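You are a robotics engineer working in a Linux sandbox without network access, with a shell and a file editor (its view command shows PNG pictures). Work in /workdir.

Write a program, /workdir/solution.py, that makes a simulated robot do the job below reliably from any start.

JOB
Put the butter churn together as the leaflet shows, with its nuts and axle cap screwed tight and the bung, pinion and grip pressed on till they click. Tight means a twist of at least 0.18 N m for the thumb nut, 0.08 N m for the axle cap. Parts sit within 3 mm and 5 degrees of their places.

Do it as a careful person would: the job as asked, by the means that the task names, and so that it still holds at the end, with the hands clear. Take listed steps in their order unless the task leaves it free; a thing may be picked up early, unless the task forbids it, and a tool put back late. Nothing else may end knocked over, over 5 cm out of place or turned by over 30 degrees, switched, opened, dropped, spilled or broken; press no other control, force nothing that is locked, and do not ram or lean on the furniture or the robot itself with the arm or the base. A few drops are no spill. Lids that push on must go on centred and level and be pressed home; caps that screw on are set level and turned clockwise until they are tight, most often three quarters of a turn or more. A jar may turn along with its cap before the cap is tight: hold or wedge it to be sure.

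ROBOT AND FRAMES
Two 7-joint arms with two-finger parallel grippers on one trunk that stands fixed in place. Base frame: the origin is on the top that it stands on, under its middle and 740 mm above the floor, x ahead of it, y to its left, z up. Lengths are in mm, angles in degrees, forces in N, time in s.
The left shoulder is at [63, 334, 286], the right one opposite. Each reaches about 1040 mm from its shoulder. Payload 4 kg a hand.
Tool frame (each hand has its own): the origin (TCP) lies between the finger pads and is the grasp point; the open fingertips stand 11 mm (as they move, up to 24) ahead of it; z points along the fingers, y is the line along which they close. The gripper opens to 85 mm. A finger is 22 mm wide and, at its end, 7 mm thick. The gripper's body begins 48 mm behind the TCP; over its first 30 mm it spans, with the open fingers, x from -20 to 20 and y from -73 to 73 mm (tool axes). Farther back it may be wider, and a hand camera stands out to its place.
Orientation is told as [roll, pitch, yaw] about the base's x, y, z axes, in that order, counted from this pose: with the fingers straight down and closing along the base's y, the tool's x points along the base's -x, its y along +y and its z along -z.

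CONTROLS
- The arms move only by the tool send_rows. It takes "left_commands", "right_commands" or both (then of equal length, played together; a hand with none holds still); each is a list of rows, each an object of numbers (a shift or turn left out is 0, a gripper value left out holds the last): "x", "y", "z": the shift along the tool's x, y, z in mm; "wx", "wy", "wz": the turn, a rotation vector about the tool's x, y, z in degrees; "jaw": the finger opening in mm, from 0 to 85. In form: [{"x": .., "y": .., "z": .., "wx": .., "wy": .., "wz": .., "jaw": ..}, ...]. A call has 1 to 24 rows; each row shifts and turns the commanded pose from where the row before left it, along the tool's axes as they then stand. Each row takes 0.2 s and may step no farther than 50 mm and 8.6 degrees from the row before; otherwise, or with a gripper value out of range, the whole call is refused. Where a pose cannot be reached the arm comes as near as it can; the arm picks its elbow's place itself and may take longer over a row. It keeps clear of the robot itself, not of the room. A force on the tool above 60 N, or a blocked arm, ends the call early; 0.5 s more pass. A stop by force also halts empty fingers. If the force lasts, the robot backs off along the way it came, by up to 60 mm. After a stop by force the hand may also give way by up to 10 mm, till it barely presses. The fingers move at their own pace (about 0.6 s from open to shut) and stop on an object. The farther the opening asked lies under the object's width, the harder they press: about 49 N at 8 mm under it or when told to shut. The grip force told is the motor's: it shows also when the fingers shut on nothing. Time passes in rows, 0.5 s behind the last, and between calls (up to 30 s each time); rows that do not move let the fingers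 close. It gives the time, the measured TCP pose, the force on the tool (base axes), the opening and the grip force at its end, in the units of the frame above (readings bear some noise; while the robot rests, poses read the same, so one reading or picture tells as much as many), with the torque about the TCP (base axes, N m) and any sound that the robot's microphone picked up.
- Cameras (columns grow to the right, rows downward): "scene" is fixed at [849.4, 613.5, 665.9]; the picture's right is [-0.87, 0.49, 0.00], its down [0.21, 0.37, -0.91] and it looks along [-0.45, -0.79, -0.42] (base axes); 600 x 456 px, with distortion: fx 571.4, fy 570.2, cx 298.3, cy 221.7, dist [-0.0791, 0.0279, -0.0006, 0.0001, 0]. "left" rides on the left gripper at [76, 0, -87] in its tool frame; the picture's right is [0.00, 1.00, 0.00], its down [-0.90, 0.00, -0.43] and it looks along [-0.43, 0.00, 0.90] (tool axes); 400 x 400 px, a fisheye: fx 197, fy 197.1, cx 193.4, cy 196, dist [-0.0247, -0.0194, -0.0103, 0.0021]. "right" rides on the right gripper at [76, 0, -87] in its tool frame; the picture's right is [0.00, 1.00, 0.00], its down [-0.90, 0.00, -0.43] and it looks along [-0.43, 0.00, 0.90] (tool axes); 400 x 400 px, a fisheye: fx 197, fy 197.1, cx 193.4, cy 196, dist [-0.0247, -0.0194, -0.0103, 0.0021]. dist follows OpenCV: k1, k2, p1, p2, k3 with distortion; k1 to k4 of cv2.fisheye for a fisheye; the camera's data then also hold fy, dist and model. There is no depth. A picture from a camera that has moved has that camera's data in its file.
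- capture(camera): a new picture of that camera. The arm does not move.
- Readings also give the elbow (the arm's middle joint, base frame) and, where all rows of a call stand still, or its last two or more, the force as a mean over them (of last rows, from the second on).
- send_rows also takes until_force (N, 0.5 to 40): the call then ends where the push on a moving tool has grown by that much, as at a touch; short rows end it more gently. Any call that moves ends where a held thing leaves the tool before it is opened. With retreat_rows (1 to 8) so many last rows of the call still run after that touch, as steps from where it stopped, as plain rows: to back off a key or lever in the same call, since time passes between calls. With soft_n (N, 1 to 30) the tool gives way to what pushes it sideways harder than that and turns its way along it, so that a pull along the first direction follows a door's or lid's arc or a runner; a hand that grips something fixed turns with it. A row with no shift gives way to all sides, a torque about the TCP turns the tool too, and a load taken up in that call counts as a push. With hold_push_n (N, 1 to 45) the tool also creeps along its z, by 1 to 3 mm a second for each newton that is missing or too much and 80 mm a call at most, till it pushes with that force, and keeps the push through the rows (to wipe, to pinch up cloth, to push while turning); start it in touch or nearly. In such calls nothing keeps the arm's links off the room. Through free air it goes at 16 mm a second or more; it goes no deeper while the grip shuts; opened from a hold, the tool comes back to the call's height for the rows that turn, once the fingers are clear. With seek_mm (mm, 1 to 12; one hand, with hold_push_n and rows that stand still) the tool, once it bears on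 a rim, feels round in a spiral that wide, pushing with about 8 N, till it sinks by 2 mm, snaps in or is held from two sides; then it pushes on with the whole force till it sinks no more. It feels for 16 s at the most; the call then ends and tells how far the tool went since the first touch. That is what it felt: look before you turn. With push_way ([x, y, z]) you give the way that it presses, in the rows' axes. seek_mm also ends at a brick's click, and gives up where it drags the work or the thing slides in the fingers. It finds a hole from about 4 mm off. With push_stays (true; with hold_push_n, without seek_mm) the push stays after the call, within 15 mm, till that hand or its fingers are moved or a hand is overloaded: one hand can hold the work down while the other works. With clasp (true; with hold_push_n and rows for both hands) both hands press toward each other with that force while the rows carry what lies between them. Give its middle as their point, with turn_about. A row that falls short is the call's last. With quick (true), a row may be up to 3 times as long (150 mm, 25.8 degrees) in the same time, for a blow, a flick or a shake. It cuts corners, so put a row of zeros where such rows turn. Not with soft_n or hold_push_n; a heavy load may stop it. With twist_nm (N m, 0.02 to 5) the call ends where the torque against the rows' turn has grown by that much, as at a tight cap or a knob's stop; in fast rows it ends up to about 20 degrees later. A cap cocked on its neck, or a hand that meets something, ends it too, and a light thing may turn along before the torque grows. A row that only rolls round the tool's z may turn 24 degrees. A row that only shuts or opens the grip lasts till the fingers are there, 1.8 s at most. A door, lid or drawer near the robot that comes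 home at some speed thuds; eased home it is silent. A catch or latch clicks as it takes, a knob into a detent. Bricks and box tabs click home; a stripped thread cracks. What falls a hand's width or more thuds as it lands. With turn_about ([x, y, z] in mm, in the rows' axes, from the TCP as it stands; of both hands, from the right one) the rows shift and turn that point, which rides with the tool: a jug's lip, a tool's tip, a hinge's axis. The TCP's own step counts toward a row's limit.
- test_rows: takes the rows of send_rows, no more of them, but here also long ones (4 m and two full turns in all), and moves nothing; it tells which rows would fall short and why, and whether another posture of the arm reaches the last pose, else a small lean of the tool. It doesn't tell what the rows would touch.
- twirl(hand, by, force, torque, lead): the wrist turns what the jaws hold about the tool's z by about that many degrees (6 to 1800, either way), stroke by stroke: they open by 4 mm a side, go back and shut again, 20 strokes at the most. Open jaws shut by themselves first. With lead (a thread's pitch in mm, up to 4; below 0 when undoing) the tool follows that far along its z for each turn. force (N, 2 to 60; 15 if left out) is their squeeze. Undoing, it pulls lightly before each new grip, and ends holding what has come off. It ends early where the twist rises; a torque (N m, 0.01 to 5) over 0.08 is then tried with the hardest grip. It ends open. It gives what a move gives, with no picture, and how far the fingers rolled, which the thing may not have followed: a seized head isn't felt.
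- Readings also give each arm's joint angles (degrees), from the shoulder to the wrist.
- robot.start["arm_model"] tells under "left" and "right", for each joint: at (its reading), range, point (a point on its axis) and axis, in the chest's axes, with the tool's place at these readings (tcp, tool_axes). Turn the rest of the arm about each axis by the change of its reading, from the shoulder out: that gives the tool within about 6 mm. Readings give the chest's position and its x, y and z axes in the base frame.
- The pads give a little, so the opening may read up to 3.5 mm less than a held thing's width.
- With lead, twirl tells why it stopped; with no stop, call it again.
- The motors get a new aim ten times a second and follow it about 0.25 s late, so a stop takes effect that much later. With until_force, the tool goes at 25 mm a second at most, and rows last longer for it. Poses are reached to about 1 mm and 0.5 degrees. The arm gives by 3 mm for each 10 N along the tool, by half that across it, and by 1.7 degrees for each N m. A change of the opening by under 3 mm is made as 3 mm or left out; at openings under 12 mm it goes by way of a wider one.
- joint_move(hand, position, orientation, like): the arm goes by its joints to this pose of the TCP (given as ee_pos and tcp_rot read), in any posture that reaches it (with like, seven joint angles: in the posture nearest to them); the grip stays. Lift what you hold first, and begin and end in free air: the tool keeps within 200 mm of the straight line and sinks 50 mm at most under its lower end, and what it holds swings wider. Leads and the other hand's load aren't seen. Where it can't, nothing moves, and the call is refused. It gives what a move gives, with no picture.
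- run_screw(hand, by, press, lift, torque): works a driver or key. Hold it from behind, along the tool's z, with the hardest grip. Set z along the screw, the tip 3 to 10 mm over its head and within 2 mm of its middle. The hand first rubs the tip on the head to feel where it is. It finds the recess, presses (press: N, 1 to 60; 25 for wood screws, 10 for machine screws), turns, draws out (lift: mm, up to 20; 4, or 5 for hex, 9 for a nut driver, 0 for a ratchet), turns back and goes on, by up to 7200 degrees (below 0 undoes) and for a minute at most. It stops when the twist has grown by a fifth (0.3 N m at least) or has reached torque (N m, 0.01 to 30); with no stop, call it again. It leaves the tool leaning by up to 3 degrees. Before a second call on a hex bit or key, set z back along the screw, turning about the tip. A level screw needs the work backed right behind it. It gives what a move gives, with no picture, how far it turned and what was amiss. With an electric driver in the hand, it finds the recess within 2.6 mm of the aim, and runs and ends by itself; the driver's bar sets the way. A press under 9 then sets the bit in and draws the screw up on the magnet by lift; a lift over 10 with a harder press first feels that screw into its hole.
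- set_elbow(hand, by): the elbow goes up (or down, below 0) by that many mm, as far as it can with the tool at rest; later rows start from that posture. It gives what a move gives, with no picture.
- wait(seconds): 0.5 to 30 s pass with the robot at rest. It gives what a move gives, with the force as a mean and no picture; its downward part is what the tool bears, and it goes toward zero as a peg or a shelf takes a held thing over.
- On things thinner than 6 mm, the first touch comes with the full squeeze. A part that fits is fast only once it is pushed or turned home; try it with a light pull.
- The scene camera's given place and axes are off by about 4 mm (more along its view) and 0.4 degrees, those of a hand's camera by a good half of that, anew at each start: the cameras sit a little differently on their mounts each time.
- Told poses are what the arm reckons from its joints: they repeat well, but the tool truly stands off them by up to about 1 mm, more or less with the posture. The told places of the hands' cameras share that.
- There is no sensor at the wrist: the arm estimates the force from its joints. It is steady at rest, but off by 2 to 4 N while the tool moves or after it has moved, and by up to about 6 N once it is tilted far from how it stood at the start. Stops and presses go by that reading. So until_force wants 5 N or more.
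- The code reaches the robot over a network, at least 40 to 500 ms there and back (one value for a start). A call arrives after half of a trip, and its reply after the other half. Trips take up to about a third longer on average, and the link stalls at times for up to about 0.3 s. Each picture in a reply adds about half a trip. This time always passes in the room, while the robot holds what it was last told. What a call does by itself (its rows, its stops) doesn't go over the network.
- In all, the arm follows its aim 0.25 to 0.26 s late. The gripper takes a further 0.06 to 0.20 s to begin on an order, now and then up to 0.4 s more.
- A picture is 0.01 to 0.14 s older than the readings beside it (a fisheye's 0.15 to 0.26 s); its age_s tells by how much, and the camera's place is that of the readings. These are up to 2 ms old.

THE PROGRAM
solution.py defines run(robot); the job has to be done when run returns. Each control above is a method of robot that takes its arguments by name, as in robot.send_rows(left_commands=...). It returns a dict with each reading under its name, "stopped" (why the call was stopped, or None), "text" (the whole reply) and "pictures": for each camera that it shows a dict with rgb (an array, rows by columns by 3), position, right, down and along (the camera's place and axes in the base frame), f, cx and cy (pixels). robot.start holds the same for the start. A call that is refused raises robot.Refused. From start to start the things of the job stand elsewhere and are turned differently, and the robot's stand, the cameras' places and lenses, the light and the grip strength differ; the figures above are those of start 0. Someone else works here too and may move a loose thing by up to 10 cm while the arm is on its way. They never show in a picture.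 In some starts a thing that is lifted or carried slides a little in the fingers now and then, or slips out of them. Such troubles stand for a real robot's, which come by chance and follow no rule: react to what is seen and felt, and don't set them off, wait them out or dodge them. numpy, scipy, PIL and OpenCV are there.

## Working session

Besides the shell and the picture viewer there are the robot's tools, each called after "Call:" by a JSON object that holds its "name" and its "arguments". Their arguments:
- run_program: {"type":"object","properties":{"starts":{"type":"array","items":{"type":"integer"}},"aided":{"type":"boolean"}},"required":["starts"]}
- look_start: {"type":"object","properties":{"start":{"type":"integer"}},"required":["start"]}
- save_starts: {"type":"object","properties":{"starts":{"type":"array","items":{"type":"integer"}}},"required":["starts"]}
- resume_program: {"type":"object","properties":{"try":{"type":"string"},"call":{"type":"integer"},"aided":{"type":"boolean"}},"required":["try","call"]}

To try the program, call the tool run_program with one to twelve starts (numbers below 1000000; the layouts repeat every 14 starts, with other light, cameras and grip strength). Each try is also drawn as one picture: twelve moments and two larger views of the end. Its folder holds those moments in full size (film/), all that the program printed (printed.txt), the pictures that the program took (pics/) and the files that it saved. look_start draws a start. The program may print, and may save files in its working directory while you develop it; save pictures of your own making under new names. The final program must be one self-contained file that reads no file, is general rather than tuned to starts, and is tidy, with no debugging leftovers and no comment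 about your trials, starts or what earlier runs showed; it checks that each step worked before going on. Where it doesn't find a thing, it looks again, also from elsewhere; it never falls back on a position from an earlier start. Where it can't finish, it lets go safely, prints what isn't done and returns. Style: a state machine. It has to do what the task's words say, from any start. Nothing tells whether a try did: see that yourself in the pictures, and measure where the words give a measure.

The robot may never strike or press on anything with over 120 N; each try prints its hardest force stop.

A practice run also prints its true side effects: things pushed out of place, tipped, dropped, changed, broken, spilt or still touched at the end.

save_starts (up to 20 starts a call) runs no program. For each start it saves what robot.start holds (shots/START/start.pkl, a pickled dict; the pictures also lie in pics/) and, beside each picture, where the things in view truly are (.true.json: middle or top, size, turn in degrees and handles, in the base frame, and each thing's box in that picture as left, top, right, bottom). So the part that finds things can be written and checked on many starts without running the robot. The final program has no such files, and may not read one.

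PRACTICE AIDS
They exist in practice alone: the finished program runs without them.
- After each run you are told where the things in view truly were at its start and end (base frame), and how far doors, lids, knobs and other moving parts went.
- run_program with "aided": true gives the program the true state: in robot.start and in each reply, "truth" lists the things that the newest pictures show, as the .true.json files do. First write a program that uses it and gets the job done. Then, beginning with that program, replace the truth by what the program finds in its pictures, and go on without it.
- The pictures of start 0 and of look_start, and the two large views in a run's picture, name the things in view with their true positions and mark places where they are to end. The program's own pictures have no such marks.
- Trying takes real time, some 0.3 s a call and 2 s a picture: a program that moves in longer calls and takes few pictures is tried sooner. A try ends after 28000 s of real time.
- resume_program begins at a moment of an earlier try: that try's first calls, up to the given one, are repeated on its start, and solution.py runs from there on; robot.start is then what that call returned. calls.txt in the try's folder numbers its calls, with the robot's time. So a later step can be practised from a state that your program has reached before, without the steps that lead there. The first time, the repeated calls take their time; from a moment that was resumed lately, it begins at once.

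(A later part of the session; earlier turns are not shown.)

Call:
{"name": "run_program", "arguments": {"starts": [200,201,202,203,204,205,206,207,208,209,210,211], "aided": true}}

```text
start 200: the program ran to its end; ended at 2176 s after 923 calls; force stops 0; side effects: none; picture: runs/036_start200/film.png
truly, at the start (base frame, mm): churn base middle [209.0, -391.0, 96.0], turned 91.0 degrees; churn jar middle [119.0, -204.0, 48.0], turned 84.0 degrees; paddle dasher middle [54.0, -551.0, 85.0], turned 159.0 degrees; churn lid middle [283.0, -103.0, 13.0], turned 73.0 degrees; pillar middle [103.0, -700.0, 70.0], turned 114.0 degrees; pillar middle [82.0, -652.0, 70.0], turned 114.0 degrees; pillar middle [61.0, -604.0, 70.0], turned 114.0 degrees; gear bridge middle [365.0, -643.0, 10.0], turned 97.0 degrees; bearing bush middle [131.0, -659.0, 20.0], turned 114.0 degrees; gear wheel middle [258.0, -236.0, 12.0], turned 92.0 degrees; filler bung middle [110.0, -611.0, 20.0], turned 114.0 degrees; thumb nut middle [322.0, -515.0, 7.0], turned 103.0 degrees; thumb nut middle [374.0, -432.0, 7.0], turned 67.0 degrees; pinion middle [382.0, -364.0, 12.0], turned 108.0 degrees; axle cap middle [400.0, -239.0, 10.0], turned 101.0 degrees; crank grip middle [391.0, -143.0, 20.0], turned 89.0 degrees
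truly, at the end (base frame, mm): churn base middle [238.0, -396.0, 96.0], turned 96.0 degrees; churn jar middle [248.0, -395.0, 68.0], turned 174.0 degrees; paddle dasher middle [248.0, -396.0, 101.0], turned -94.0 degrees; churn lid middle [249.0, -395.0, 122.0], turned 96.0 degrees; pillar middle [290.0, -453.0, 80.0], turned -171.0 degrees; pillar middle [183.0, -402.0, 80.0], turned -154.0 degrees; pillar middle [278.0, -329.0, 80.0], turned -152.0 degrees; gear bridge middle [234.0, -397.0, 149.0], turned 96.0 degrees; bearing bush middle [249.0, -395.0, 149.0], turned -154.0 degrees; gear wheel middle [183.0, -402.0, 171.0], turned 94.0 degrees; filler bung middle [279.0, -392.0, 131.0], turned 122.0 degrees; thumb nut middle [291.0, -452.0, 157.0], turned 119.0 degrees; thumb nut middle [277.0, -329.0, 157.0], turned 73.0 degrees; pinion middle [249.0, -396.0, 171.0], turned 123.0 degrees; axle cap middle [183.0, -401.0, 188.0], turned 90.0 degrees; crank grip middle [181.0, -368.0, 187.0], turned 15.0 degrees
take: the lid is not where it should be
the lid is not home yet: 0.0 mm high, 0.4 mm aside, 5.0 degrees askew
carry: the bung slipped out of the fingers
take: the wheel slipped out of the fingers
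carry: the cap slipped out of the fingers

start 201: the program ran to its end; ended at 616 s after 421 calls; force stops 0; side effects: none; picture: runs/036_start201/film.png
truly, at the start (base frame, mm): churn base middle [210.0, -395.0, 96.0], turned 90.0 degrees; churn jar middle [81.0, -206.0, 48.0], turned 87.0 degrees; paddle dasher middle [109.0, -558.0, 85.0], turned 122.0 degrees; churn lid middle [215.0, -98.0, 13.0], turned 100.0 degrees; pillar middle [61.0, -707.0, 70.0], turned 77.0 degrees; pillar middle [72.0, -656.0, 70.0], turned 77.0 degrees; pillar middle [83.0, -605.0, 70.0], turned 77.0 degrees; gear bridge middle [262.0, -644.0, 10.0], turned 95.0 degrees; bearing bush middle [107.0, -690.0, 20.0], turned 77.0 degrees; gear wheel middle [288.0, -234.0, 12.0], turned 93.0 degrees; filler bung middle [119.0, -640.0, 20.0], turned 77.0 degrees; thumb nut middle [322.0, -525.0, 7.0], turned 87.0 degrees; thumb nut middle [326.0, -356.0, 7.0], turned 64.0 degrees; pinion middle [427.0, -414.0, 12.0], turned 83.0 degrees; axle cap middle [417.0, -327.0, 10.0], turned 103.0 degrees; crank grip middle [369.0, -252.0, 20.0], turned 78.0 degrees
truly, at the end (base frame, mm): churn base middle [234.0, -401.0, 96.0], turned 97.0 degrees; churn jar middle [245.0, -400.0, 68.0], turned 162.0 degrees; paddle dasher middle [245.0, -400.0, 101.0], turned -153.0 degrees; churn lid middle [245.0, -400.0, 122.0], turned 96.0 degrees; pillar middle [61.0, -707.0, 70.0], turned 78.0 degrees; pillar middle [72.0, -656.0, 70.0], turned 78.0 degrees; pillar middle [83.0, -605.0, 70.0], turned 78.0 degrees; gear bridge middle [262.0, -644.0, 10.0], turned 95.0 degrees; bearing bush middle [107.0, -690.0, 20.0], turned 78.0 degrees; gear wheel middle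 [288.0, -234.0, 12.0], turned 93.0 degrees; filler bung middle [273.0, -504.0, 11.0], turned 100.0 degrees; thumb nut middle [322.0, -525.0, 7.0], turned 87.0 degrees; thumb nut middle [422.0, -270.0, 7.0], turned 79.0 degrees; pinion middle [427.0, -414.0, 12.0], turned 83.0 degrees; axle cap middle [417.0, -327.0, 10.0], turned 103.0 degrees; crank grip middle [369.0, -252.0, 20.0], turned 78.0 degrees
carry: the bung slipped out of the fingers
pick_up: the bung has fallen over and cannot be stood up
find: the bung is not to be seen
find: the bung is not to be seen
find: the bung is not to be seen
find: the bung is not to be seen
find: the bung is not to be seen
not done: bung, pillar, pillar, pillar, bridge, bush, nut, nut, pinion, wheel, cap, grip

start 202: the program ran to its end; ended at 1738 s after 825 calls; force stops 0; side effects: none; picture: runs/036_start202/film.png
truly, at the start (base frame, mm): churn base middle [203.0, -387.0, 96.0], turned 94.0 degrees; churn jar middle [79.0, -207.0, 48.0], turned 91.0 degrees; paddle dasher middle [112.0, -563.0, 85.0], turned 136.0 degrees; churn lid middle [175.0, -83.0, 13.0], turned 82.0 degrees; pillar middle [99.0, -719.0, 70.0], turned 91.0 degrees; pillar middle [98.0, -667.0, 70.0], turned 91.0 degrees; pillar middle [98.0, -615.0, 70.0], turned 91.0 degrees; gear bridge middle [287.0, -650.0, 10.0], turned 66.0 degrees; bearing bush middle [141.0, -692.0, 20.0], turned 91.0 degrees; gear wheel middle [295.0, -230.0, 12.0], turned 90.0 degrees; filler bung middle [140.0, -640.0, 20.0], turned 91.0 degrees; thumb nut middle [407.0, -475.0, 7.0], turned 120.0 degrees; thumb nut middle [237.0, -512.0, 7.0], turned 98.0 degrees; pinion middle [369.0, -356.0, 12.0], turned 86.0 degrees; axle cap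 middle [431.0, -306.0, 10.0], turned 87.0 degrees; crank grip middle [435.0, -234.0, 20.0], turned 100.0 degrees
truly, at the end (base frame, mm): churn base middle [241.0, -377.0, 96.0], turned 88.0 degrees; churn jar middle [251.0, -377.0, 68.0], turned 145.0 degrees; paddle dasher middle [252.0, -378.0, 101.0], turned -139.0 degrees; churn lid middle [252.0, -377.0, 122.0], turned 88.0 degrees; pillar middle [285.0, -440.0, 80.0], turned -145.0 degrees; pillar middle [289.0, -316.0, 80.0], turned 175.0 degrees; pillar middle [186.0, -375.0, 80.0], turned 177.0 degrees; gear bridge middle [237.0, -377.0, 149.0], turned 88.0 degrees; bearing bush middle [252.0, -378.0, 149.0], turned 168.0 degrees; gear wheel middle [186.0, -375.0, 171.0], turned 87.0 degrees; filler bung middle [282.0, -379.0, 131.0], turned 114.0 degrees; thumb nut middle [289.0, -317.0, 157.0], turned 90.0 degrees; thumb nut middle [285.0, -441.0, 157.0], turned 149.0 degrees; pinion middle [252.0, -378.0, 171.0], turned 83.0 degrees; axle cap middle [186.0, -375.0, 188.0], turned 82.0 degrees; crank grip middle [188.0, -341.0, 187.0], turned 20.0 degrees
carry: the pillar slipped out of the fingers
carry: the nut slipped out of the fingers
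carry: the wheel slipped out of the fingers

start 203: the program ran to its end; ended at 1704 s after 874 calls; force stops 0; side effects: none; picture: runs/036_start203/film.png
truly, at the start (base frame, mm): churn base middle [212.0, -386.0, 96.0], turned 95.0 degrees; churn jar middle [92.0, -205.0, 48.0], turned 95.0 degrees; paddle dasher middle [49.0, -545.0, 85.0], turned 162.0 degrees; churn lid middle [200.0, -78.0, 13.0], turned 91.0 degrees; pillar middle [107.0, -691.0, 70.0], turned 117.0 degrees; pillar middle [84.0, -645.0, 70.0], turned 117.0 degrees; pillar middle [60.0, -599.0, 70.0], turned 117.0 degrees; gear bridge middle [356.0, -642.0, 10.0], turned 89.0 degrees; bearing bush middle [133.0, -649.0, 20.0], turned 117.0 degrees; gear wheel middle [295.0, -230.0, 12.0], turned 90.0 degrees; filler bung middle [109.0, -602.0, 20.0], turned 117.0 degrees; thumb nut middle [326.0, -528.0, 7.0], turned 80.0 degrees; thumb nut middle [392.0, -493.0, 7.0], turned 99.0 degrees; pinion middle [391.0, -365.0, 12.0], turned 104.0 degrees; axle cap middle [404.0, -239.0, 10.0], turned 88.0 degrees; crank grip middle [375.0, -183.0, 20.0], turned 93.0 degrees
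truly, at the end (base frame, mm): churn base middle [244.0, -378.0, 96.0], turned 89.0 degrees; churn jar middle [255.0, -379.0, 68.0], turned 162.0 degrees; paddle dasher middle [254.0, -379.0, 101.0], turned -105.0 degrees; churn lid middle [254.0, -379.0, 122.0], turned 89.0 degrees; pillar middle [189.0, -377.0, 80.0], turned -161.0 degrees; pillar middle [289.0, -440.0, 80.0], turned -148.0 degrees; pillar middle [291.0, -316.0, 80.0], turned -152.0 degrees; gear bridge middle [240.0, -378.0, 149.0], turned 89.0 degrees; bearing bush middle [254.0, -378.0, 149.0], turned -167.0 degrees; gear wheel middle [295.0, -230.0, 12.0], turned 90.0 degrees; filler bung middle [284.0, -379.0, 131.0], turned 116.0 degrees; thumb nut middle [291.0, -317.0, 157.0], turned 99.0 degrees; thumb nut middle [289.0, -441.0, 157.0], turned 112.0 degrees; pinion middle [354.0, -358.0, 14.0], turned 69.0 degrees; axle cap middle [404.0, -239.0, 10.0], turned 88.0 degrees; crank grip middle [375.0, -183.0, 20.0], turned 93.0 degrees
carry: the pillar slipped out of the fingers
carry: the pillar slipped out of the fingers
carry: the bridge slipped out of the fingers
carry: the bridge slipped out of the fingers
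carry: the pinion slipped out of the fingers
inspect: what was seen at [  87. -350.   17.] is no pinion
find: the pinion is not to be seen
find: the pinion is not to be seen
find: the pinion is not to be seen
find: the pinion is not to be seen
find: the pinion is not to be seen
not done: pinion, wheel, cap, grip

start 204: the program ran to its end; ended at 575 s after 418 calls; force stops 0; side effects: none; picture: runs/036_start204/film.png
truly, at the start (base frame, mm): churn base middle [210.0, -345.0, 96.0], turned 90.0 degrees; churn jar middle [83.0, -178.0, 48.0], turned 67.0 degrees; paddle dasher middle [142.0, -494.0, 85.0], turned 142.0 degrees; churn lid middle [153.0, -41.0, 13.0], turned 98.0 degrees; pillar middle [145.0, -650.0, 70.0], turned 97.0 degrees; pillar middle [139.0, -599.0, 70.0], turned 97.0 degrees; pillar middle [133.0, -547.0, 70.0], turned 97.0 degrees; gear bridge middle [298.0, -611.0, 10.0], turned 82.0 degrees; bearing bush middle [184.0, -620.0, 20.0], turned 97.0 degrees; gear wheel middle [275.0, -186.0, 12.0], turned 93.0 degrees; filler bung middle [178.0, -568.0, 20.0], turned 97.0 degrees; thumb nut middle [323.0, -477.0, 7.0], turned 95.0 degrees; thumb nut middle [336.0, -287.0, 7.0], turned 58.0 degrees; pinion middle [400.0, -279.0, 12.0], turned 111.0 degrees; axle cap middle [378.0, -224.0, 10.0], turned 85.0 degrees; crank grip middle [307.0, -68.0, 20.0], turned 56.0 degrees
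truly, at the end (base frame, mm): churn base middle [257.0, -335.0, 96.0], turned 80.0 degrees; churn jar middle [267.0, -337.0, 68.0], turned 144.0 degrees; paddle dasher middle [267.0, -337.0, 101.0], turned -167.0 degrees; churn lid middle [268.0, -337.0, 122.0], turned 80.0 degrees; pillar middle [145.0, -650.0, 70.0], turned 97.0 degrees; pillar middle [139.0, -599.0, 70.0], turned 97.0 degrees; pillar middle [133.0, -547.0, 70.0], turned 97.0 degrees; gear bridge middle [298.0, -611.0, 10.0], turned 82.0 degrees; bearing bush middle [184.0, -620.0, 20.0], turned 97.0 degrees; gear wheel middle [275.0, -186.0, 12.0], turned 93.0 degrees; filler bung middle [219.0, -583.0, 11.0], turned -127.0 degrees; thumb nut middle [323.0, -477.0, 7.0], turned 95.0 degrees; thumb nut middle [390.0, -350.0, 7.0], turned 45.0 degrees; pinion middle [400.0, -279.0, 12.0], turned 111.0 degrees; axle cap middle [378.0, -224.0, 10.0], turned 85.0 degrees; crank grip middle [307.0, -68.0, 20.0], turned 56.0 degrees
carry: the bung slipped out of the fingers
pick_up: the bung has fallen over and cannot be stood up
find: the bung is not to be seen
find: the bung is not to be seen
find: the bung is not to be seen
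find: the bung is not to be seen
find: the bung is not to be seen
not done: bung, pillar, pillar, pillar, bridge, bush, nut, nut, pinion, wheel, cap, grip

start 205: the program ran to its end; ended at 504 s after 323 calls; force stops 0; side effects: none; picture: runs/036_start205/film.png
truly, at the start (base frame, mm): churn base middle [210.0, -395.0, 96.0], turned 90.0 degrees; churn jar middle [83.0, -196.0, 48.0], turned 72.0 degrees; paddle dasher middle [102.0, -560.0, 85.0], turned 124.0 degrees; churn lid middle [261.0, -102.0, 13.0], turned 108.0 degrees; pillar middle [59.0, -711.0, 70.0], turned 79.0 degrees; pillar middle [69.0, -659.0, 70.0], turned 79.0 degrees; pillar middle [78.0, -608.0, 70.0], turned 79.0 degrees; gear bridge middle [303.0, -646.0, 10.0], turned 89.0 degrees; bearing bush middle [105.0, -693.0, 20.0], turned 79.0 degrees; gear wheel middle [300.0, -240.0, 12.0], turned 89.0 degrees; filler bung middle [115.0, -642.0, 20.0], turned 79.0 degrees; thumb nut middle [239.0, -524.0, 7.0], turned 125.0 degrees; thumb nut middle [350.0, -413.0, 7.0], turned 57.0 degrees; pinion middle [332.0, -330.0, 12.0], turned 90.0 degrees; axle cap middle [386.0, -268.0, 10.0], turned 125.0 degrees; crank grip middle [382.0, -177.0, 20.0], turned 86.0 degrees
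truly, at the end (base frame, mm): churn base middle [236.0, -396.0, 96.0], turned 91.0 degrees; churn jar middle [246.0, -395.0, 68.0], turned 140.0 degrees; paddle dasher middle [17.0, -492.0, 21.0], turned -15.0 degrees; churn lid middle [261.0, -102.0, 13.0], turned 108.0 degrees; pillar middle [59.0, -711.0, 70.0], turned 79.0 degrees; pillar middle [69.0, -659.0, 70.0], turned 79.0 degrees; pillar middle [78.0, -608.0, 70.0], turned 79.0 degrees; gear bridge middle [303.0, -646.0, 10.0], turned 89.0 degrees; bearing bush middle [105.0, -693.0, 20.0], turned 79.0 degrees; gear wheel middle [300.0, -240.0, 12.0], turned 89.0 degrees; filler bung middle [115.0, -642.0, 20.0], turned 79.0 degrees; thumb nut middle [239.0, -524.0, 7.0], turned 125.0 degrees; thumb nut middle [350.0, -413.0, 7.0], turned 57.0 degrees; pinion middle [401.0, -330.0, 12.0], turned 90.0 degrees; axle cap middle [386.0, -268.0, 10.0], turned 125.0 degrees; crank grip middle [382.0, -177.0, 20.0], turned 86.0 degrees
carry: the dasher slipped out of the fingers
find: the dasher is not to be seen
find: the dasher is not to be seen
find: the dasher is not to be seen
find: the dasher is not to be seen
find: the dasher is not to be seen
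find: the dasher is not to be seen
not done: dasher, lid, bung, pillar, pillar, pillar, bridge, bush, nut, nut, pinion, wheel, cap, grip

start 206: the program ran to its end; ended at 2827 s after 1408 calls; force stops 0; side effects: none; picture: runs/036_start206/film.png
truly, at the start (base frame, mm): churn base middle [231.0, -388.0, 96.0], turned 95.0 degrees; churn jar middle [76.0, -202.0, 48.0], turned 72.0 degrees; paddle dasher middle [69.0, -536.0, 85.0], turned 153.0 degrees; churn lid middle [313.0, -96.0, 13.0], turned 85.0 degrees; pillar middle [103.0, -689.0, 70.0], turned 108.0 degrees; pillar middle [87.0, -639.0, 70.0], turned 108.0 degrees; pillar middle [71.0, -590.0, 70.0], turned 108.0 degrees; gear bridge middle [273.0, -640.0, 10.0], turned 84.0 degrees; bearing bush middle [135.0, -651.0, 20.0], turned 108.0 degrees; gear wheel middle [295.0, -230.0, 12.0], turned 90.0 degrees; filler bung middle [119.0, -601.0, 20.0], turned 108.0 degrees; thumb nut middle [422.0, -443.0, 7.0], turned 120.0 degrees; thumb nut middle [358.0, -489.0, 7.0], turned 91.0 degrees; pinion middle [378.0, -361.0, 12.0], turned 65.0 degrees; axle cap middle [402.0, -284.0, 10.0], turned 113.0 degrees; crank grip middle [383.0, -233.0, 20.0], turned 74.0 degrees
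truly, at the end (base frame, mm): churn base middle [235.0, -387.0, 96.0], turned 95.0 degrees; churn jar middle [246.0, -386.0, 68.0], turned 156.0 degrees; paddle dasher middle [245.0, -386.0, 101.0], turned -103.0 degrees; churn lid middle [245.0, -386.0, 122.0], turned 96.0 degrees; pillar middle [286.0, -445.0, 80.0], turned 159.0 degrees; pillar middle [276.0, -321.0, 80.0], turned -174.0 degrees; pillar middle [180.0, -392.0, 80.0], turned -161.0 degrees; gear bridge middle [231.0, -387.0, 149.0], turned 95.0 degrees; bearing bush middle [245.0, -386.0, 149.0], turned 105.0 degrees; gear wheel middle [180.0, -392.0, 171.0], turned 96.0 degrees; filler bung middle [275.0, -383.0, 131.0], turned -23.0 degrees; thumb nut middle [276.0, -322.0, 157.0], turned 121.0 degrees; thumb nut middle [287.0, -445.0, 157.0], turned -157.0 degrees; pinion middle [245.0, -386.0, 171.0], turned 88.0 degrees; axle cap middle [180.0, -392.0, 188.0], turned 143.0 degrees; crank grip middle [416.0, -237.0, 20.0], turned -143.0 degrees
take: the jar is not where it should be
carry: the dasher slipped out of the fingers
carry: the bung slipped out of the fingers
carry: the pillar slipped out of the fingers
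carry: the pillar slipped out of the fingers
carry: the bush slipped out of the fingers
carry: the nut slipped out of the fingers
carry: the wheel slipped out of the fingers
the wheel is not home yet: 0.0 mm high, 0.5 mm aside, 9.6 degrees askew
carry: the grip slipped out of the fingers
stand_up: the right hand does not get to [ 404. -265.   47.]
stand_up: the right hand does not get to [ 404. -265.   47.]
stand_up: the right hand does not get to [ 404. -265.   47.]
stand_up: the right hand does not get to [ 414. -255.   47.]
stand_up: the right hand does not get to [ 414. -255.   47.]
stand_up: the right hand does not get to [ 414. -255.   47.]
not done: grip

start 207: the program ran to its end; ended at 615 s after 380 calls; force stops 0; side effects: none; picture: runs/036_start207/film.png
truly, at the start (base frame, mm): churn base middle [225.0, -387.0, 96.0], turned 85.0 degrees; churn jar middle [103.0, -190.0, 48.0], turned 70.0 degrees; paddle dasher middle [74.0, -538.0, 85.0], turned 143.0 degrees; churn lid middle [240.0, -95.0, 13.0], turned 92.0 degrees; pillar middle [82.0, -694.0, 70.0], turned 98.0 degrees; pillar middle [74.0, -643.0, 70.0], turned 98.0 degrees; pillar middle [67.0, -591.0, 70.0], turned 98.0 degrees; gear bridge middle [315.0, -633.0, 10.0], turned 114.0 degrees; bearing bush middle [120.0, -662.0, 20.0], turned 98.0 degrees; gear wheel middle [295.0, -230.0, 12.0], turned 90.0 degrees; filler bung middle [112.0, -611.0, 20.0], turned 98.0 degrees; thumb nut middle [420.0, -439.0, 7.0], turned 74.0 degrees; thumb nut middle [358.0, -424.0, 7.0], turned 100.0 degrees; pinion middle [371.0, -333.0, 12.0], turned 116.0 degrees; axle cap middle [385.0, -266.0, 10.0], turned 70.0 degrees; crank grip middle [405.0, -207.0, 20.0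], turned 112.0 degrees
truly, at the end (base frame, mm): churn base middle [238.0, -388.0, 96.0], turned 85.0 degrees; churn jar middle [248.0, -390.0, 68.0], turned 151.0 degrees; paddle dasher middle [248.0, -389.0, 101.0], turned -140.0 degrees; churn lid middle [285.0, -173.0, 28.0], turned 90.0 degrees; pillar middle [82.0, -694.0, 70.0], turned 98.0 degrees; pillar middle [75.0, -642.0, 70.0], turned 98.0 degrees; pillar middle [67.0, -591.0, 70.0], turned 98.0 degrees; gear bridge middle [315.0, -633.0, 10.0], turned 114.0 degrees; bearing bush middle [119.0, -662.0, 20.0], turned 98.0 degrees; gear wheel middle [295.0, -230.0, 12.0], turned 90.0 degrees; filler bung middle [112.0, -611.0, 20.0], turned 98.0 degrees; thumb nut middle [420.0, -439.0, 7.0], turned 74.0 degrees; thumb nut middle [358.0, -424.0, 7.0], turned 100.0 degrees; pinion middle [371.0, -333.0, 12.0], turned 116.0 degrees; axle cap middle [385.0, -266.0, 10.0], turned 70.0 degrees; crank grip middle [405.0, -207.0, 20.0], turned 112.0 degrees
carry: the dasher slipped out of the fingers
carry: the lid slipped out of the fingers
find: the lid is not to be seen
find: the lid is not to be seen
find: the lid is not to be seen
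find: the lid is not to be seen
find: the lid is not to be seen
find: the lid is not to be seen
not done: lid, bung, pillar, pillar, pillar, bridge, bush, nut, nut, pinion, wheel, cap, grip

start 208: the program ran to its end; ended at 2987 s after 1344 calls; force stops 0; side effects: none; picture: runs/036_start208/film.png
truly, at the start (base frame, mm): churn base middle [210.0, -395.0, 96.0], turned 90.0 degrees; churn jar middle [89.0, -208.0, 48.0], turned 100.0 degrees; paddle dasher middle [123.0, -554.0, 85.0], turned 113.0 degrees; churn lid middle [271.0, -105.0, 13.0], turned 105.0 degrees; pillar middle [51.0, -694.0, 70.0], turned 68.0 degrees; pillar middle [70.0, -645.0, 70.0], turned 68.0 degrees; pillar middle [90.0, -597.0, 70.0], turned 68.0 degrees; gear bridge middle [317.0, -599.0, 10.0], turned 78.0 degrees; bearing bush middle [100.0, -685.0, 20.0], turned 68.0 degrees; gear wheel middle [236.0, -240.0, 12.0], turned 86.0 degrees; filler bung middle [119.0, -637.0, 20.0], turned 68.0 degrees; thumb nut middle [427.0, -472.0, 7.0], turned 63.0 degrees; thumb nut middle [347.0, -456.0, 7.0], turned 64.0 degrees; pinion middle [340.0, -317.0, 12.0], turned 71.0 degrees; axle cap middle [352.0, -395.0, 10.0], turned 57.0 degrees; crank grip middle [403.0, -255.0, 20.0], turned 64.0 degrees
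truly, at the end (base frame, mm): churn base middle [238.0, -392.0, 96.0], turned 86.0 degrees; churn jar middle [248.0, -394.0, 68.0], turned 164.0 degrees; paddle dasher middle [248.0, -394.0, 101.0], turned -175.0 degrees; churn lid middle [248.0, -393.0, 122.0], turned 84.0 degrees; pillar middle [280.0, -457.0, 80.0], turned 127.0 degrees; pillar middle [288.0, -333.0, 80.0], turned 151.0 degrees; pillar middle [183.0, -388.0, 80.0], turned 140.0 degrees; gear bridge middle [234.0, -392.0, 149.0], turned 86.0 degrees; bearing bush middle [248.0, -393.0, 149.0], turned 29.0 degrees; gear wheel middle [183.0, -389.0, 171.0], turned 86.0 degrees; filler bung middle [278.0, -396.0, 131.0], turned 50.0 degrees; thumb nut middle [288.0, -333.0, 157.0], turned 56.0 degrees; thumb nut middle [280.0, -457.0, 157.0], turned -20.0 degrees; pinion middle [248.0, -394.0, 171.0], turned 80.0 degrees; axle cap middle [183.0, -389.0, 188.0], turned 58.0 degrees; crank grip middle [185.0, -355.0, 187.0], turned -6.0 degrees
take: the lid is not where it should be
carry: the bung slipped out of the fingers
carry: the pillar slipped out of the fingers
carry: the pillar slipped out of the fingers
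carry: the bush slipped out of the fingers
carry: the nut slipped out of the fingers
carry: the nut slipped out of the fingers
carry: the pinion slipped out of the fingers
carry: the wheel slipped out of the fingers

start 209: the program ran to its end; ended at 1113 s after 674 calls; force stops 0; side effects: churn nut1 on the floor; picture: runs/036_start209/film.png
truly, at the start (base frame, mm): churn base middle [217.0, -388.0, 96.0], turned 85.0 degrees; churn jar middle [101.0, -206.0, 48.0], turned 93.0 degrees; paddle dasher middle [64.0, -548.0, 85.0], turned 144.0 degrees; churn lid middle [233.0, -88.0, 13.0], turned 78.0 degrees; pillar middle [75.0, -705.0, 70.0], turned 99.0 degrees; pillar middle [66.0, -653.0, 70.0], turned 99.0 degrees; pillar middle [58.0, -602.0, 70.0], turned 99.0 degrees; gear bridge middle [259.0, -596.0, 10.0], turned 95.0 degrees; bearing bush middle [112.0, -672.0, 20.0], turned 99.0 degrees; gear wheel middle [295.0, -230.0, 12.0], turned 90.0 degrees; filler bung middle [103.0, -621.0, 20.0], turned 99.0 degrees; thumb nut middle [418.0, -475.0, 7.0], turned 67.0 degrees; thumb nut middle [361.0, -435.0, 7.0], turned 71.0 degrees; pinion middle [365.0, -331.0, 12.0], turned 112.0 degrees; axle cap middle [393.0, -240.0, 10.0], turned 94.0 degrees; crank grip middle [386.0, -177.0, 20.0], turned 96.0 degrees
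truly, at the end (base frame, mm): churn base middle [248.0, -398.0, 96.0], turned 95.0 degrees; churn jar middle [259.0, -398.0, 68.0], turned 172.0 degrees; paddle dasher middle [258.0, -398.0, 101.0], turned -127.0 degrees; churn lid middle [258.0, -398.0, 122.0], turned 95.0 degrees; pillar middle [299.0, -456.0, 80.0], turned 151.0 degrees; pillar middle [193.0, -403.0, 80.0], turned -171.0 degrees; pillar middle [289.0, -332.0, 80.0], turned -174.0 degrees; gear bridge middle [244.0, -398.0, 149.0], turned 95.0 degrees; bearing bush middle [259.0, -398.0, 149.0], turned -174.0 degrees; gear wheel middle [295.0, -230.0, 12.0], turned 90.0 degrees; filler bung middle [288.0, -395.0, 131.0], turned 115.0 degrees; thumb nut middle [289.0, -333.0, 157.0], turned 75.0 degrees; thumb nut middle [518.0, -368.0, -726.0], turned 128.0 degrees; pinion middle [365.0, -331.0, 12.0], turned 112.0 degrees; axle cap middle [393.0, -240.0, 10.0], turned 94.0 degrees; crank grip middle [386.0, -177.0, 20.0], turned 96.0 degrees
carry: the pillar slipped out of the fingers
carry: the nut slipped out of the fingers
check: the nut is not where it should be
find: the nut is not to be seen
find: the nut is not to be seen
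find: the nut is not to be seen
find: the nut is not to be seen
find: the nut is not to be seen
not done: nut, pinion, wheel, cap, grip

start 210: the program ran to its end; ended at 2146 s after 1110 calls; force stops 0; side effects: none; picture: runs/036_start210/film.png
truly, at the start (base frame, mm): churn base middle [220.0, -387.0, 96.0], turned 91.0 degrees; churn jar middle [113.0, -218.0, 48.0], turned 88.0 degrees; paddle dasher middle [140.0, -553.0, 85.0], turned 114.0 degrees; churn lid middle [174.0, -90.0, 13.0], turned 79.0 degrees; pillar middle [69.0, -693.0, 70.0], turned 69.0 degrees; pillar middle [88.0, -644.0, 70.0], turned 69.0 degrees; pillar middle [107.0, -596.0, 70.0], turned 69.0 degrees; gear bridge middle [316.0, -607.0, 10.0], turned 108.0 degrees; bearing bush middle [118.0, -684.0, 20.0], turned 69.0 degrees; gear wheel middle [295.0, -230.0, 12.0], turned 90.0 degrees; filler bung middle [137.0, -636.0, 20.0], turned 69.0 degrees; thumb nut middle [431.0, -421.0, 7.0], turned 75.0 degrees; thumb nut middle [379.0, -415.0, 7.0], turned 68.0 degrees; pinion middle [366.0, -334.0, 12.0], turned 91.0 degrees; axle cap middle [430.0, -352.0, 10.0], turned 119.0 degrees; crank grip middle [323.0, -146.0, 20.0], turned 58.0 degrees
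truly, at the end (base frame, mm): churn base middle [246.0, -381.0, 96.0], turned 84.0 degrees; churn jar middle [257.0, -382.0, 68.0], turned 156.0 degrees; paddle dasher middle [257.0, -382.0, 101.0], turned 179.0 degrees; churn lid middle [257.0, -382.0, 122.0], turned 84.0 degrees; pillar middle [298.0, -323.0, 80.0], turned 150.0 degrees; pillar middle [191.0, -375.0, 80.0], turned 144.0 degrees; pillar middle [285.0, -447.0, 80.0], turned 134.0 degrees; gear bridge middle [242.0, -380.0, 149.0], turned 84.0 degrees; bearing bush middle [257.0, -382.0, 149.0], turned 134.0 degrees; gear wheel middle [191.0, -375.0, 171.0], turned 82.0 degrees; filler bung middle [287.0, -386.0, 131.0], turned 108.0 degrees; thumb nut middle [285.0, -447.0, 157.0], turned 67.0 degrees; thumb nut middle [298.0, -324.0, 157.0], turned 57.0 degrees; pinion middle [257.0, -382.0, 171.0], turned 115.0 degrees; axle cap middle [191.0, -375.0, 188.0], turned 117.0 degrees; crank grip middle [196.0, -342.0, 187.0], turned -36.0 degrees
survey: the base is not to be seen
carry: the dasher slipped out of the fingers
carry: the lid slipped out of the fingers
carry: the pillar slipped out of the fingers
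carry: the bridge slipped out of the fingers
carry: the bush slipped out of the fingers
carry: the pinion slipped out of the fingers
check: the pinion is not where it should be
take: the wheel slipped out of the fingers

start 211: the program ran to its end; ended at 577 s after 426 calls; force stops 0; side effects: none; picture: runs/036_start211/film.png
truly, at the start (base frame, mm): churn base middle [209.0, -387.0, 96.0], turned 93.0 degrees; churn jar middle [110.0, -191.0, 48.0], turned 95.0 degrees; paddle dasher middle [86.0, -553.0, 85.0], turned 121.0 degrees; churn lid middle [245.0, -103.0, 13.0], turned 88.0 degrees; pillar middle [33.0, -700.0, 70.0], turned 76.0 degrees; pillar middle [46.0, -650.0, 70.0], turned 76.0 degrees; pillar middle [59.0, -599.0, 70.0], turned 76.0 degrees; gear bridge middle [362.0, -648.0, 10.0], turned 96.0 degrees; bearing bush middle [80.0, -685.0, 20.0], turned 76.0 degrees; gear wheel middle [295.0, -230.0, 12.0], turned 90.0 degrees; filler bung middle [93.0, -635.0, 20.0], turned 76.0 degrees; thumb nut middle [336.0, -489.0, 7.0], turned 79.0 degrees; thumb nut middle [364.0, -332.0, 7.0], turned 104.0 degrees; pinion middle [418.0, -427.0, 12.0], turned 89.0 degrees; axle cap middle [412.0, -359.0, 10.0], turned 76.0 degrees; crank grip middle [395.0, -216.0, 20.0], turned 104.0 degrees
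truly, at the end (base frame, mm): churn base middle [237.0, -384.0, 96.0], turned 93.0 degrees; churn jar middle [247.0, -384.0, 68.0], turned -177.0 degrees; paddle dasher middle [247.0, -384.0, 101.0], turned -153.0 degrees; churn lid middle [248.0, -384.0, 122.0], turned 93.0 degrees; pillar middle [33.0, -700.0, 70.0], turned 76.0 degrees; pillar middle [45.0, -650.0, 70.0], turned 76.0 degrees; pillar middle [59.0, -599.0, 70.0], turned 76.0 degrees; gear bridge middle [362.0, -648.0, 10.0], turned 96.0 degrees; bearing bush middle [80.0, -685.0, 20.0], turned 76.0 degrees; gear wheel middle [295.0, -230.0, 12.0], turned 90.0 degrees; filler bung middle [48.0, -689.0, 21.0], turned -134.0 degrees; thumb nut middle [400.0, -489.0, 7.0], turned 83.0 degrees; thumb nut middle [364.0, -332.0, 7.0], turned 104.0 degrees; pinion middle [418.0, -427.0, 12.0], turned 89.0 degrees; axle cap middle [412.0, -359.0, 10.0], turned 76.0 degrees; crank grip middle [395.0, -216.0, 20.0], turned 104.0 degrees
carry: the bung slipped out of the fingers
pick_up: the bung has fallen over and cannot be stood up
find: the bung is not to be seen
find: the bung is not to be seen
find: the bung is not to be seen
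find: the bung is not to be seen
find: the bung is not to be seen
not done: bung, pillar, pillar, pillar, bridge, bush, nut, nut, pinion, wheel, cap, grip
```

```bash
cd /workdir; dev/S 036_start210 | head -24 | cut -c1-170; echo; dev/S 036_start203 | sed -n '/FORCED DROP pinion/,$p' | grep -v "^ look" | head -40 | cut -c1-200
```

```text
survey jar t=0.0
 look #0 
 look #1 
 look #2 
 look #3 
 look #4 
 search base ['0.41@232,-389', '0.33@206,-423', '0.27@234,-435', '0.10@6,-629']
 search wheel ['0.88@298,-229', '0.24@308,-611', '0.22@334,-599', '0.20@338,-573']
 fit 0.51/527 moved [-0.5 0.6 0.] wheel [297.5 -227.4 0.] y0.0 ERR [2.5 2.6 0.] dy0.0
 search bridge ['0.89@334,-603', '0.89@334,-603', '0.89@334,-603', '0.33@348,-535', '0.33@348,-535', '0.33@348,-535', '0.32@274,-625', '0.32@274,-625', '0.32@274,-625', '
 fit 0.59/1055 moved [-0.2 -0.2 0.] bridge [333.8 -603.2 0.] y18.6 ERR [4.1 -0.6 0.] dy0.6
 fit 0.51/1052 moved [0.9 -0.2 0.] bridge [333.9 -603.2 0.] y138.9 ERR [4.2 -0.6 0.] dy120.9
 fit 0.49/1051 moved [-0.4 0.1 0.] bridge [333.6 -602.9 0.] y-101.6 ERR [3.9 -0.4 0.] dy-119.6
 TROUBLE in survey: the base is not to be seen
 cpu 3.5
recover jar t=27.8
survey jar t=32.1
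 look #5 
 look #6 
 look #7 
 look #8 
 look #9 
 search base ['0.51@232,-389', '0.36@206,-423', '0.10@0,-593', '0.08@8,-637']
 fit 0.58/2058 moved [-0. -0.1 0.] base [233. -387.1 0.] y0.8 ERR [2.6 -0.2 0.] dy-0.2

 FORCED DROP pinion after 271 mm
 TROUBLE in carry: the pinion slipped out of the fingers
recover pinion t=1451.9
find pinion t=1454.1
 TRUTH pinion [354.0, -358.0, 14.0] [-7.0, 35.0] yaw 69.0 tilt 123
 TRUTH pinion [354.0, -358.0, 14.0] [-7.0, 35.0] yaw 69.0 tilt 123
 TRUTH pinion [354.0, -358.0, 14.0] [-7.0, 35.0] yaw 69.0 tilt 123
 TRUTH pinion [354.0, -358.0, 14.0] [-7.0, 35.0] yaw 69.0 tilt 123
 TRUTH pinion [354.0, -358.0, 14.0] [-7.0, 35.0] yaw 69.0 tilt 123
 TRUTH pinion [354.0, -358.0, 14.0] [-7.0, 35.0] yaw 69.0 tilt 123
 TRUTH pinion [354.0, -358.0, 14.0] [-7.0, 35.0] yaw 69.0 tilt 123
 fit 0.89/965 moved [-0.2 0.4 0.] rack [83.8 -612.3 0.] y27.5
 search_fallen ['0.38@86,-355', '0.34@80,-357', '0.25@474,-649', '0.24@474,-451', '0.23@356,-359', '0.21@474,-485']
 fallen 0.25 pinion mid [87.4 -349.8 16.5] tilt 90 yaw 144 ERR [-266.6 8.2 2.5] true tilt 123
 cpu 3.5
inspect pinion t=1488.5
 search_fallen ['0.41@87,-356', '0.37@83,-356']
 fallen 0.23 pinion mid [89.7 -345.5 16.5] tilt 90 yaw 151 ERR [-264.3 12.5 2.5] true tilt 123
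 TROUBLE in inspect: what was seen at [87. -350. 17.] is no pinion
recover pinion t=1510.3
find pinion t=1513.7
 TRUTH pinion [354.0, -358.0, 14.0] [-7.0, 35.0] yaw 69.0 tilt 123
 TRUTH pinion [354.0, -358.0, 14.0] [-7.0, 35.0] yaw 69.0 tilt 123
 TRUTH pinion [354.0, -358.0, 14.0] [-7.0, 35.0] yaw 69.0 tilt 123
 TRUTH pinion [354.0, -358.0, 14.0] [-7.0, 35.0] yaw 69.0 tilt 123
 TRUTH pinion [354.0, -358.0, 14.0] [-7.0, 35.0] yaw 69.0 tilt 123
 TRUTH pinion [354.0, -358.0, 14.0] [-7.0, 35.0] yaw 69.0 tilt 123
 TRUTH pinion [354.0, -358.0, 14.0] [-7.0, 35.0] yaw 69.0 tilt 123
 fit 0.88/1028 moved [0.1 -0.1 0.] rack [83.8 -612.4 0.] y27.4
 search_fallen ['0.34@86,-357', '0.29@84,-355', '0.28@52,-361', '0.26@354,-363', '0.25@52,-361', '0.24@472,-719']
 TROUBLE in find: the pinion is not to be seen
recover pinion t=1548.0
find pinion t=1550.7
 TRUTH pinion [354.0, -358.0, 14.0] [-7.0, 35.0] yaw 69.0 tilt 123
 TRUTH pinion [354.0, -358.0, 14.0] [-7.0, 35.0] yaw 69.0 tilt 123
 TRUTH pinion [354.0, -358.0, 14.0] [-7.0, 35.0] yaw 69.0 tilt 123
 TRUTH pinion [354.0, -358.0, 14.0] [-7.0, 35.0] yaw 69.0 tilt 123
 TRUTH pinion [354.0, -358.0, 14.0] [-7.0, 35.0] yaw 69.0 tilt 123
 TRUTH pinion [354.0, -358.0, 14.0] [-7.0, 35.0] yaw 69.0 tilt 123
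 TRUTH pinion [354.0, -358.0, 14.0] [-7.0, 35.0] yaw 69.0 tilt 123
```

```bash
cd /workdir; dev/S 036_start209 | sed -n '/FORCED DROP nut/,$p' | head -60 | cut -c1-170; echo; dev/S 036_start206 | sed -n '/FORCED DROP grip/,$p' | grep -v "^ look"| head -24 | cut -c1-200
```

```text
 FORCED DROP nut after 277 mm
 TROUBLE in carry: the nut slipped out of the fingers
recover nut t=925.3
check nut t=927.2
 look #73 
 look #74 
 fit 0.66/1595 moved [0.3 -0.3 0.] base [257.3 -396.8 0.] y4.5 ERR [-1.1 0.3 0.] dy-0.5
 search nut ['0.00@300,-462']
 TROUBLE in check: the nut is not where it should be
recover nut t=935.9
find nut t=937.7
 look #75 
 TRUTH thumb nut [289.0, -333.0, 157.0] [150.0, 164.0] yaw 75.0 tilt 0
 TRUTH thumb nut [518.0, -368.0, -726.0] [-742.0, -709.0] yaw 128.0 tilt 90
 look #76 
 TRUTH thumb nut [289.0, -333.0, 157.0] [150.0, 164.0] yaw 75.0 tilt 0
 TRUTH thumb nut [518.0, -368.0, -726.0] [-742.0, -709.0] yaw 128.0 tilt 90
 look #77 
 TRUTH thumb nut [289.0, -333.0, 157.0] [150.0, 164.0] yaw 75.0 tilt 0
 TRUTH thumb nut [518.0, -368.0, -726.0] [-742.0, -709.0] yaw 128.0 tilt 90
 look #78 
 TRUTH thumb nut [289.0, -333.0, 157.0] [150.0, 164.0] yaw 75.0 tilt 0
 TRUTH thumb nut [518.0, -368.0, -726.0] [-742.0, -709.0] yaw 128.0 tilt 90
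 look #79 
 TRUTH thumb nut [289.0, -333.0, 157.0] [150.0, 164.0] yaw 75.0 tilt 0
 TRUTH thumb nut [518.0, -368.0, -726.0] [-742.0, -709.0] yaw 128.0 tilt 90
 look #80 
 TRUTH thumb nut [289.0, -333.0, 157.0] [150.0, 164.0] yaw 75.0 tilt 0
 TRUTH thumb nut [518.0, -368.0, -726.0] [-742.0, -709.0] yaw 128.0 tilt 90
 look #81 
 TRUTH thumb nut [289.0, -333.0, 157.0] [150.0, 164.0] yaw 75.0 tilt 0
 TRUTH thumb nut [518.0, -368.0, -726.0] [-742.0, -709.0] yaw 128.0 tilt 90
 fit 0.83/1046 moved [-0. -0.4 0.] rack [75. -622.3 0.] y9.5
 search_fallen ['0.17@278,-325', '0.15@56,-603', '0.15@72,-709', '0.15@230,-365', '0.14@58,-653', '0.13@206,-399']
 TROUBLE in find: the nut is not to be seen
recover nut t=967.9
find nut t=970.9
 look #82 
 TRUTH thumb nut [289.0, -333.0, 157.0] [150.0, 164.0] yaw 75.0 tilt 0
 TRUTH thumb nut [518.0, -368.0, -726.0] [-742.0, -709.0] yaw 128.0 tilt 90
 look #83 
 TRUTH thumb nut [289.0, -333.0, 157.0] [150.0, 164.0] yaw 75.0 tilt 0
 TRUTH thumb nut [518.0, -368.0, -726.0] [-742.0, -709.0] yaw 128.0 tilt 90
 look #84 
 TRUTH thumb nut [289.0, -333.0, 157.0] [150.0, 164.0] yaw 75.0 tilt 0
 TRUTH thumb nut [518.0, -368.0, -726.0] [-742.0, -709.0] yaw 128.0 tilt 90
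 look #85 
 TRUTH thumb nut [289.0, -333.0, 157.0] [150.0, 164.0] yaw 75.0 tilt 0
 TRUTH thumb nut [518.0, -368.0, -726.0] [-742.0, -709.0] yaw 128.0 tilt 90
 look #86 
 TRUTH thumb nut [289.0, -333.0, 157.0] [150.0, 164.0] yaw 75.0 tilt 0
 TRUTH thumb nut [518.0, -368.0, -726.0] [-742.0, -709.0] yaw 128.0 tilt 90
 look #87 
 TRUTH thumb nut [289.0, -333.0, 157.0] [150.0, 164.0] yaw 75.0 tilt 0
 TRUTH thumb nut [518.0, -368.0, -726.0] [-742.0, -709.0] yaw 128.0 tilt 90
 look #88 
 TRUTH thumb nut [289.0, -333.0, 157.0] [150.0, 164.0] yaw 75.0 tilt 0
 TRUTH thumb nut [518.0, -368.0, -726.0] [-742.0, -709.0] yaw 128.0 tilt 90
 fit 0.84/990 moved [-0.2 -0.1 0.] rack [74.8 -622.4 0.] y9.5
 search_fallen ['0.17@56,-653', '0.17@54,-601', '0.16@280,-285', '0.16@226,-389', '0.15@72,-709', '0.14@266,-353']

 FORCED DROP grip after 207 mm
 TROUBLE in carry: the grip slipped out of the fingers
recover grip t=2593.2
find grip t=2595.2
 TRUTH crank grip [413.0, -267.0, 9.0] [-7.0, 25.0] yaw 42.0 tilt 82
 TRUTH crank grip [413.0, -267.0, 9.0] [-7.0, 25.0] yaw 42.0 tilt 82
 TRUTH crank grip [413.0, -267.0, 9.0] [-7.0, 25.0] yaw 42.0 tilt 82
 TRUTH crank grip [413.0, -267.0, 9.0] [-7.0, 25.0] yaw 42.0 tilt 82
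 TRUTH crank grip [413.0, -267.0, 9.0] [-7.0, 25.0] yaw 42.0 tilt 82
 TRUTH crank grip [413.0, -267.0, 9.0] [-7.0, 25.0] yaw 42.0 tilt 82
 TRUTH crank grip [413.0, -267.0, 9.0] [-7.0, 25.0] yaw 42.0 tilt 82
 fit 0.79/743 moved [-0.2 0. 0.] rack [97.8 -605.7 0.] y17.7
 search_fallen ['0.83@414,-267', '0.61@416,-273', '0.53@350,-17', '0.52@276,-319', '0.52@104,-705', '0.51@156,-689']
 fallen 0.67 grip mid [412.3 -266.4 9.4] tilt 83 yaw -50 ERR [-0.7 0.6 0.4] true tilt 82
 fallen 0.67 grip mid [412.4 -266.5 9.4] tilt 83 yaw -50 ERR [-0.6 0.5 0.4] true tilt 82
 fallen 0.61 grip mid [354.3 -11.5 9.4] tilt 83 yaw -172 ERR [-58.7 255.5 0.4] true tilt 82
 fallen 0.42 grip mid [100.4 -706.8 19.9] tilt 83 yaw -120 ERR [-312.6 -439.8 10.9] true tilt 82
 fallen 0.50 grip mid [150.8 -688.6 19.9] tilt 83 yaw -156 ERR [-262.2 -421.6 10.9] true tilt 82
 fallen 0.60 grip mid [332.9 -1.8 9.4] tilt 83 yaw 85 ERR [-80.1 265.2 0.4] true tilt 82
 cpu 8.1
inspect grip t=2628.1
 search_fallen ['0.81@414,-266', '0.58@422,-272', '-0.00@392,-286']
 fallen 0.75 grip mid [412.2 -266. 9.4] tilt 83 yaw -52 ERR [-0.8 1. 0.4] true tilt 82
pick_up grip t=2677.0
```

```bash
cd /workdir; grep -h -m1 "search base" runs/0{18,22,28,29,30,36}_*/log.txt | sed "s/.*\['//; s/@.*//" | sort | tr '\n' ' '; echo; dev/D 036_start206 '^pick_up grip' '^recover grip' | head -44
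```

```text
0.41 0.50 0.51 0.53 0.61 0.61 0.61 0.61 0.63 0.68 0.69 0.70 0.71 0.71 0.71 0.72 0.72 0.72 0.72 0.72 0.73 0.73 0.73 0.74 0.74 0.75 0.75 0.75 0.75 0.75 0.75 0.76 0.76 0.76 0.76 0.76 0.77 0.77 0.77 0.77 0.77 0.77 0.77 0.77 0.78 0.78 0.78 0.78 0.78 0.78 0.78 0.78 0.78 0.79 0.79 0.79 0.79 0.80 0.80 0.81 
pick_up grip t=2677.0
 . 2681.2 13 [422.6 -279.6 240.4] h-51.1 l34.9 F[-1.3 0.6 -0.4] w33.9
 . 2682.2 2 [422. -278.9 240.2] h-51.7 l34.9 F[-1.2 1.1 -0.4] w33.9
 . 2687.6 24 uf: 10 [421.2 -278. 120.1] h-51.7 l35.0 F[-2.4 0.8 -0.2] w33.9
 . 2690.6 12 uf: 10 [421.2 -277.1 61.2] h-51.7 l35.0 F[-2.3 0.8 1.] w33.9
 . 2691.4 1 [421.9 -279.2 61.9] h-51.7 l34.8 F[-2. 1.3 0.5] w33.9
 . 2693.4 7 uf: 10 [421.5 -279.4 29.1] h-51.7 l34.9 F[-1.5 2.3 1.2] w33.9
 . 2694.2 1 [422.5 -278.2 28.1] h-51.7 l34.8 F[-1.5 2. 1.3] w33.9
 . 2695.0 1 [422.5 -280. 28.1] h-51.7 l35.4 F[-1.8 1.6 0.8] w33.9
 . 2695.8 1 [423. -279.2 26.8] h-51.1 l34.9 F[-1.2 1. 0.9] w33.9
 . 2697.0 1 [423. -279.2 26.9] h-51.2 l34.9 F[-1.2 1. 0.9] w19.6
 . 2698.4 4 [422.7 -278.9 52.6] h-51.2 l34.9 F[-1.2 1.2 -0.2] w19.6
stand_up grip t=2698.4
 . 2703.9 24 [411.7 -270.3 256.6] h43.9 l0.3 F[-1.2 1. -0.7] w19.6
 . 2707.5 15 [404.7 -264.8 256.8] h102.8 l-48.2 F[-2.4 2.3 -1.2] w19.6
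 . 2708.5 2 [403.4 -264.7 239.8] h103.4 l-47.7 F[-1.6 1.3 -0.1] w19.6
 . 2713.9 24 uf: 10 [403.2 -265.3 120.7] h103.4 l-47.7 F[-2.1 1.9 0.1] w19.6
 . 2715.1 15 uf: 10 [404.2 -264.7 112.] h103.4 l-47.7 F[-2.2 0.9 -0.3] w19.6 right hand out of reach, approached as far as the arm can: row 3 (row 3: 
 . 2715.9 4 [405.8 -263.7 104.1] h103.4 l-47.3 F[-2.2 0.8 0.3] w19.6 right hand out of reach, approached as far as the arm can: row 1 (row 1: joint 1,
 . 2716.7 3 [405.8 -262.6 101.7] h103.4 l-47.3 F[-2.4 1.3 0.6] w19.6 right hand out of reach, approached as far as the arm can: row 1 (row 1: joint 1,
 . 2717.5 3 [406.8 -262. 98.2] h103.4 l-47.3 F[-1.9 1.4 0.5] w19.6 right hand out of reach, approached as far as the arm can: row 1 (row 1: joint 1, 7
 . 2718.3 3 [407.2 -261.4 94.2] h103.3 l-47.0 F[-1.5 2. 0.1] w19.6 right hand out of reach, approached as far as the arm can: row 1 (row 1: joint 1, 7
 . 2719.1 3 [407.9 -260.7 90.8] h103.3 l-46.9 F[-1.2 2.3 0.6] w19.6 right hand out of reach, approached as far as the arm can: row 1 (row 1: joint 1, 
 . 2719.8 3 [408.1 -260.5 87.9] h103.3 l-46.6 F[-1.7 2.6 -0.4] w19.6 right hand out of reach, approached as far as the arm can: row 1 (row 1: joint 1,
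 . 2720.7 3 [408.7 -259.8 86.8] h103.4 l-46.6 F[-2.1 2.3 -0.4] w19.6 right hand out of reach, approached as far as the arm can: row 1 (row 1: joint 1,
 TROUBLE in stand_up: the right hand does not get to [404. -265. 47.]
recover grip t=2720.7
```

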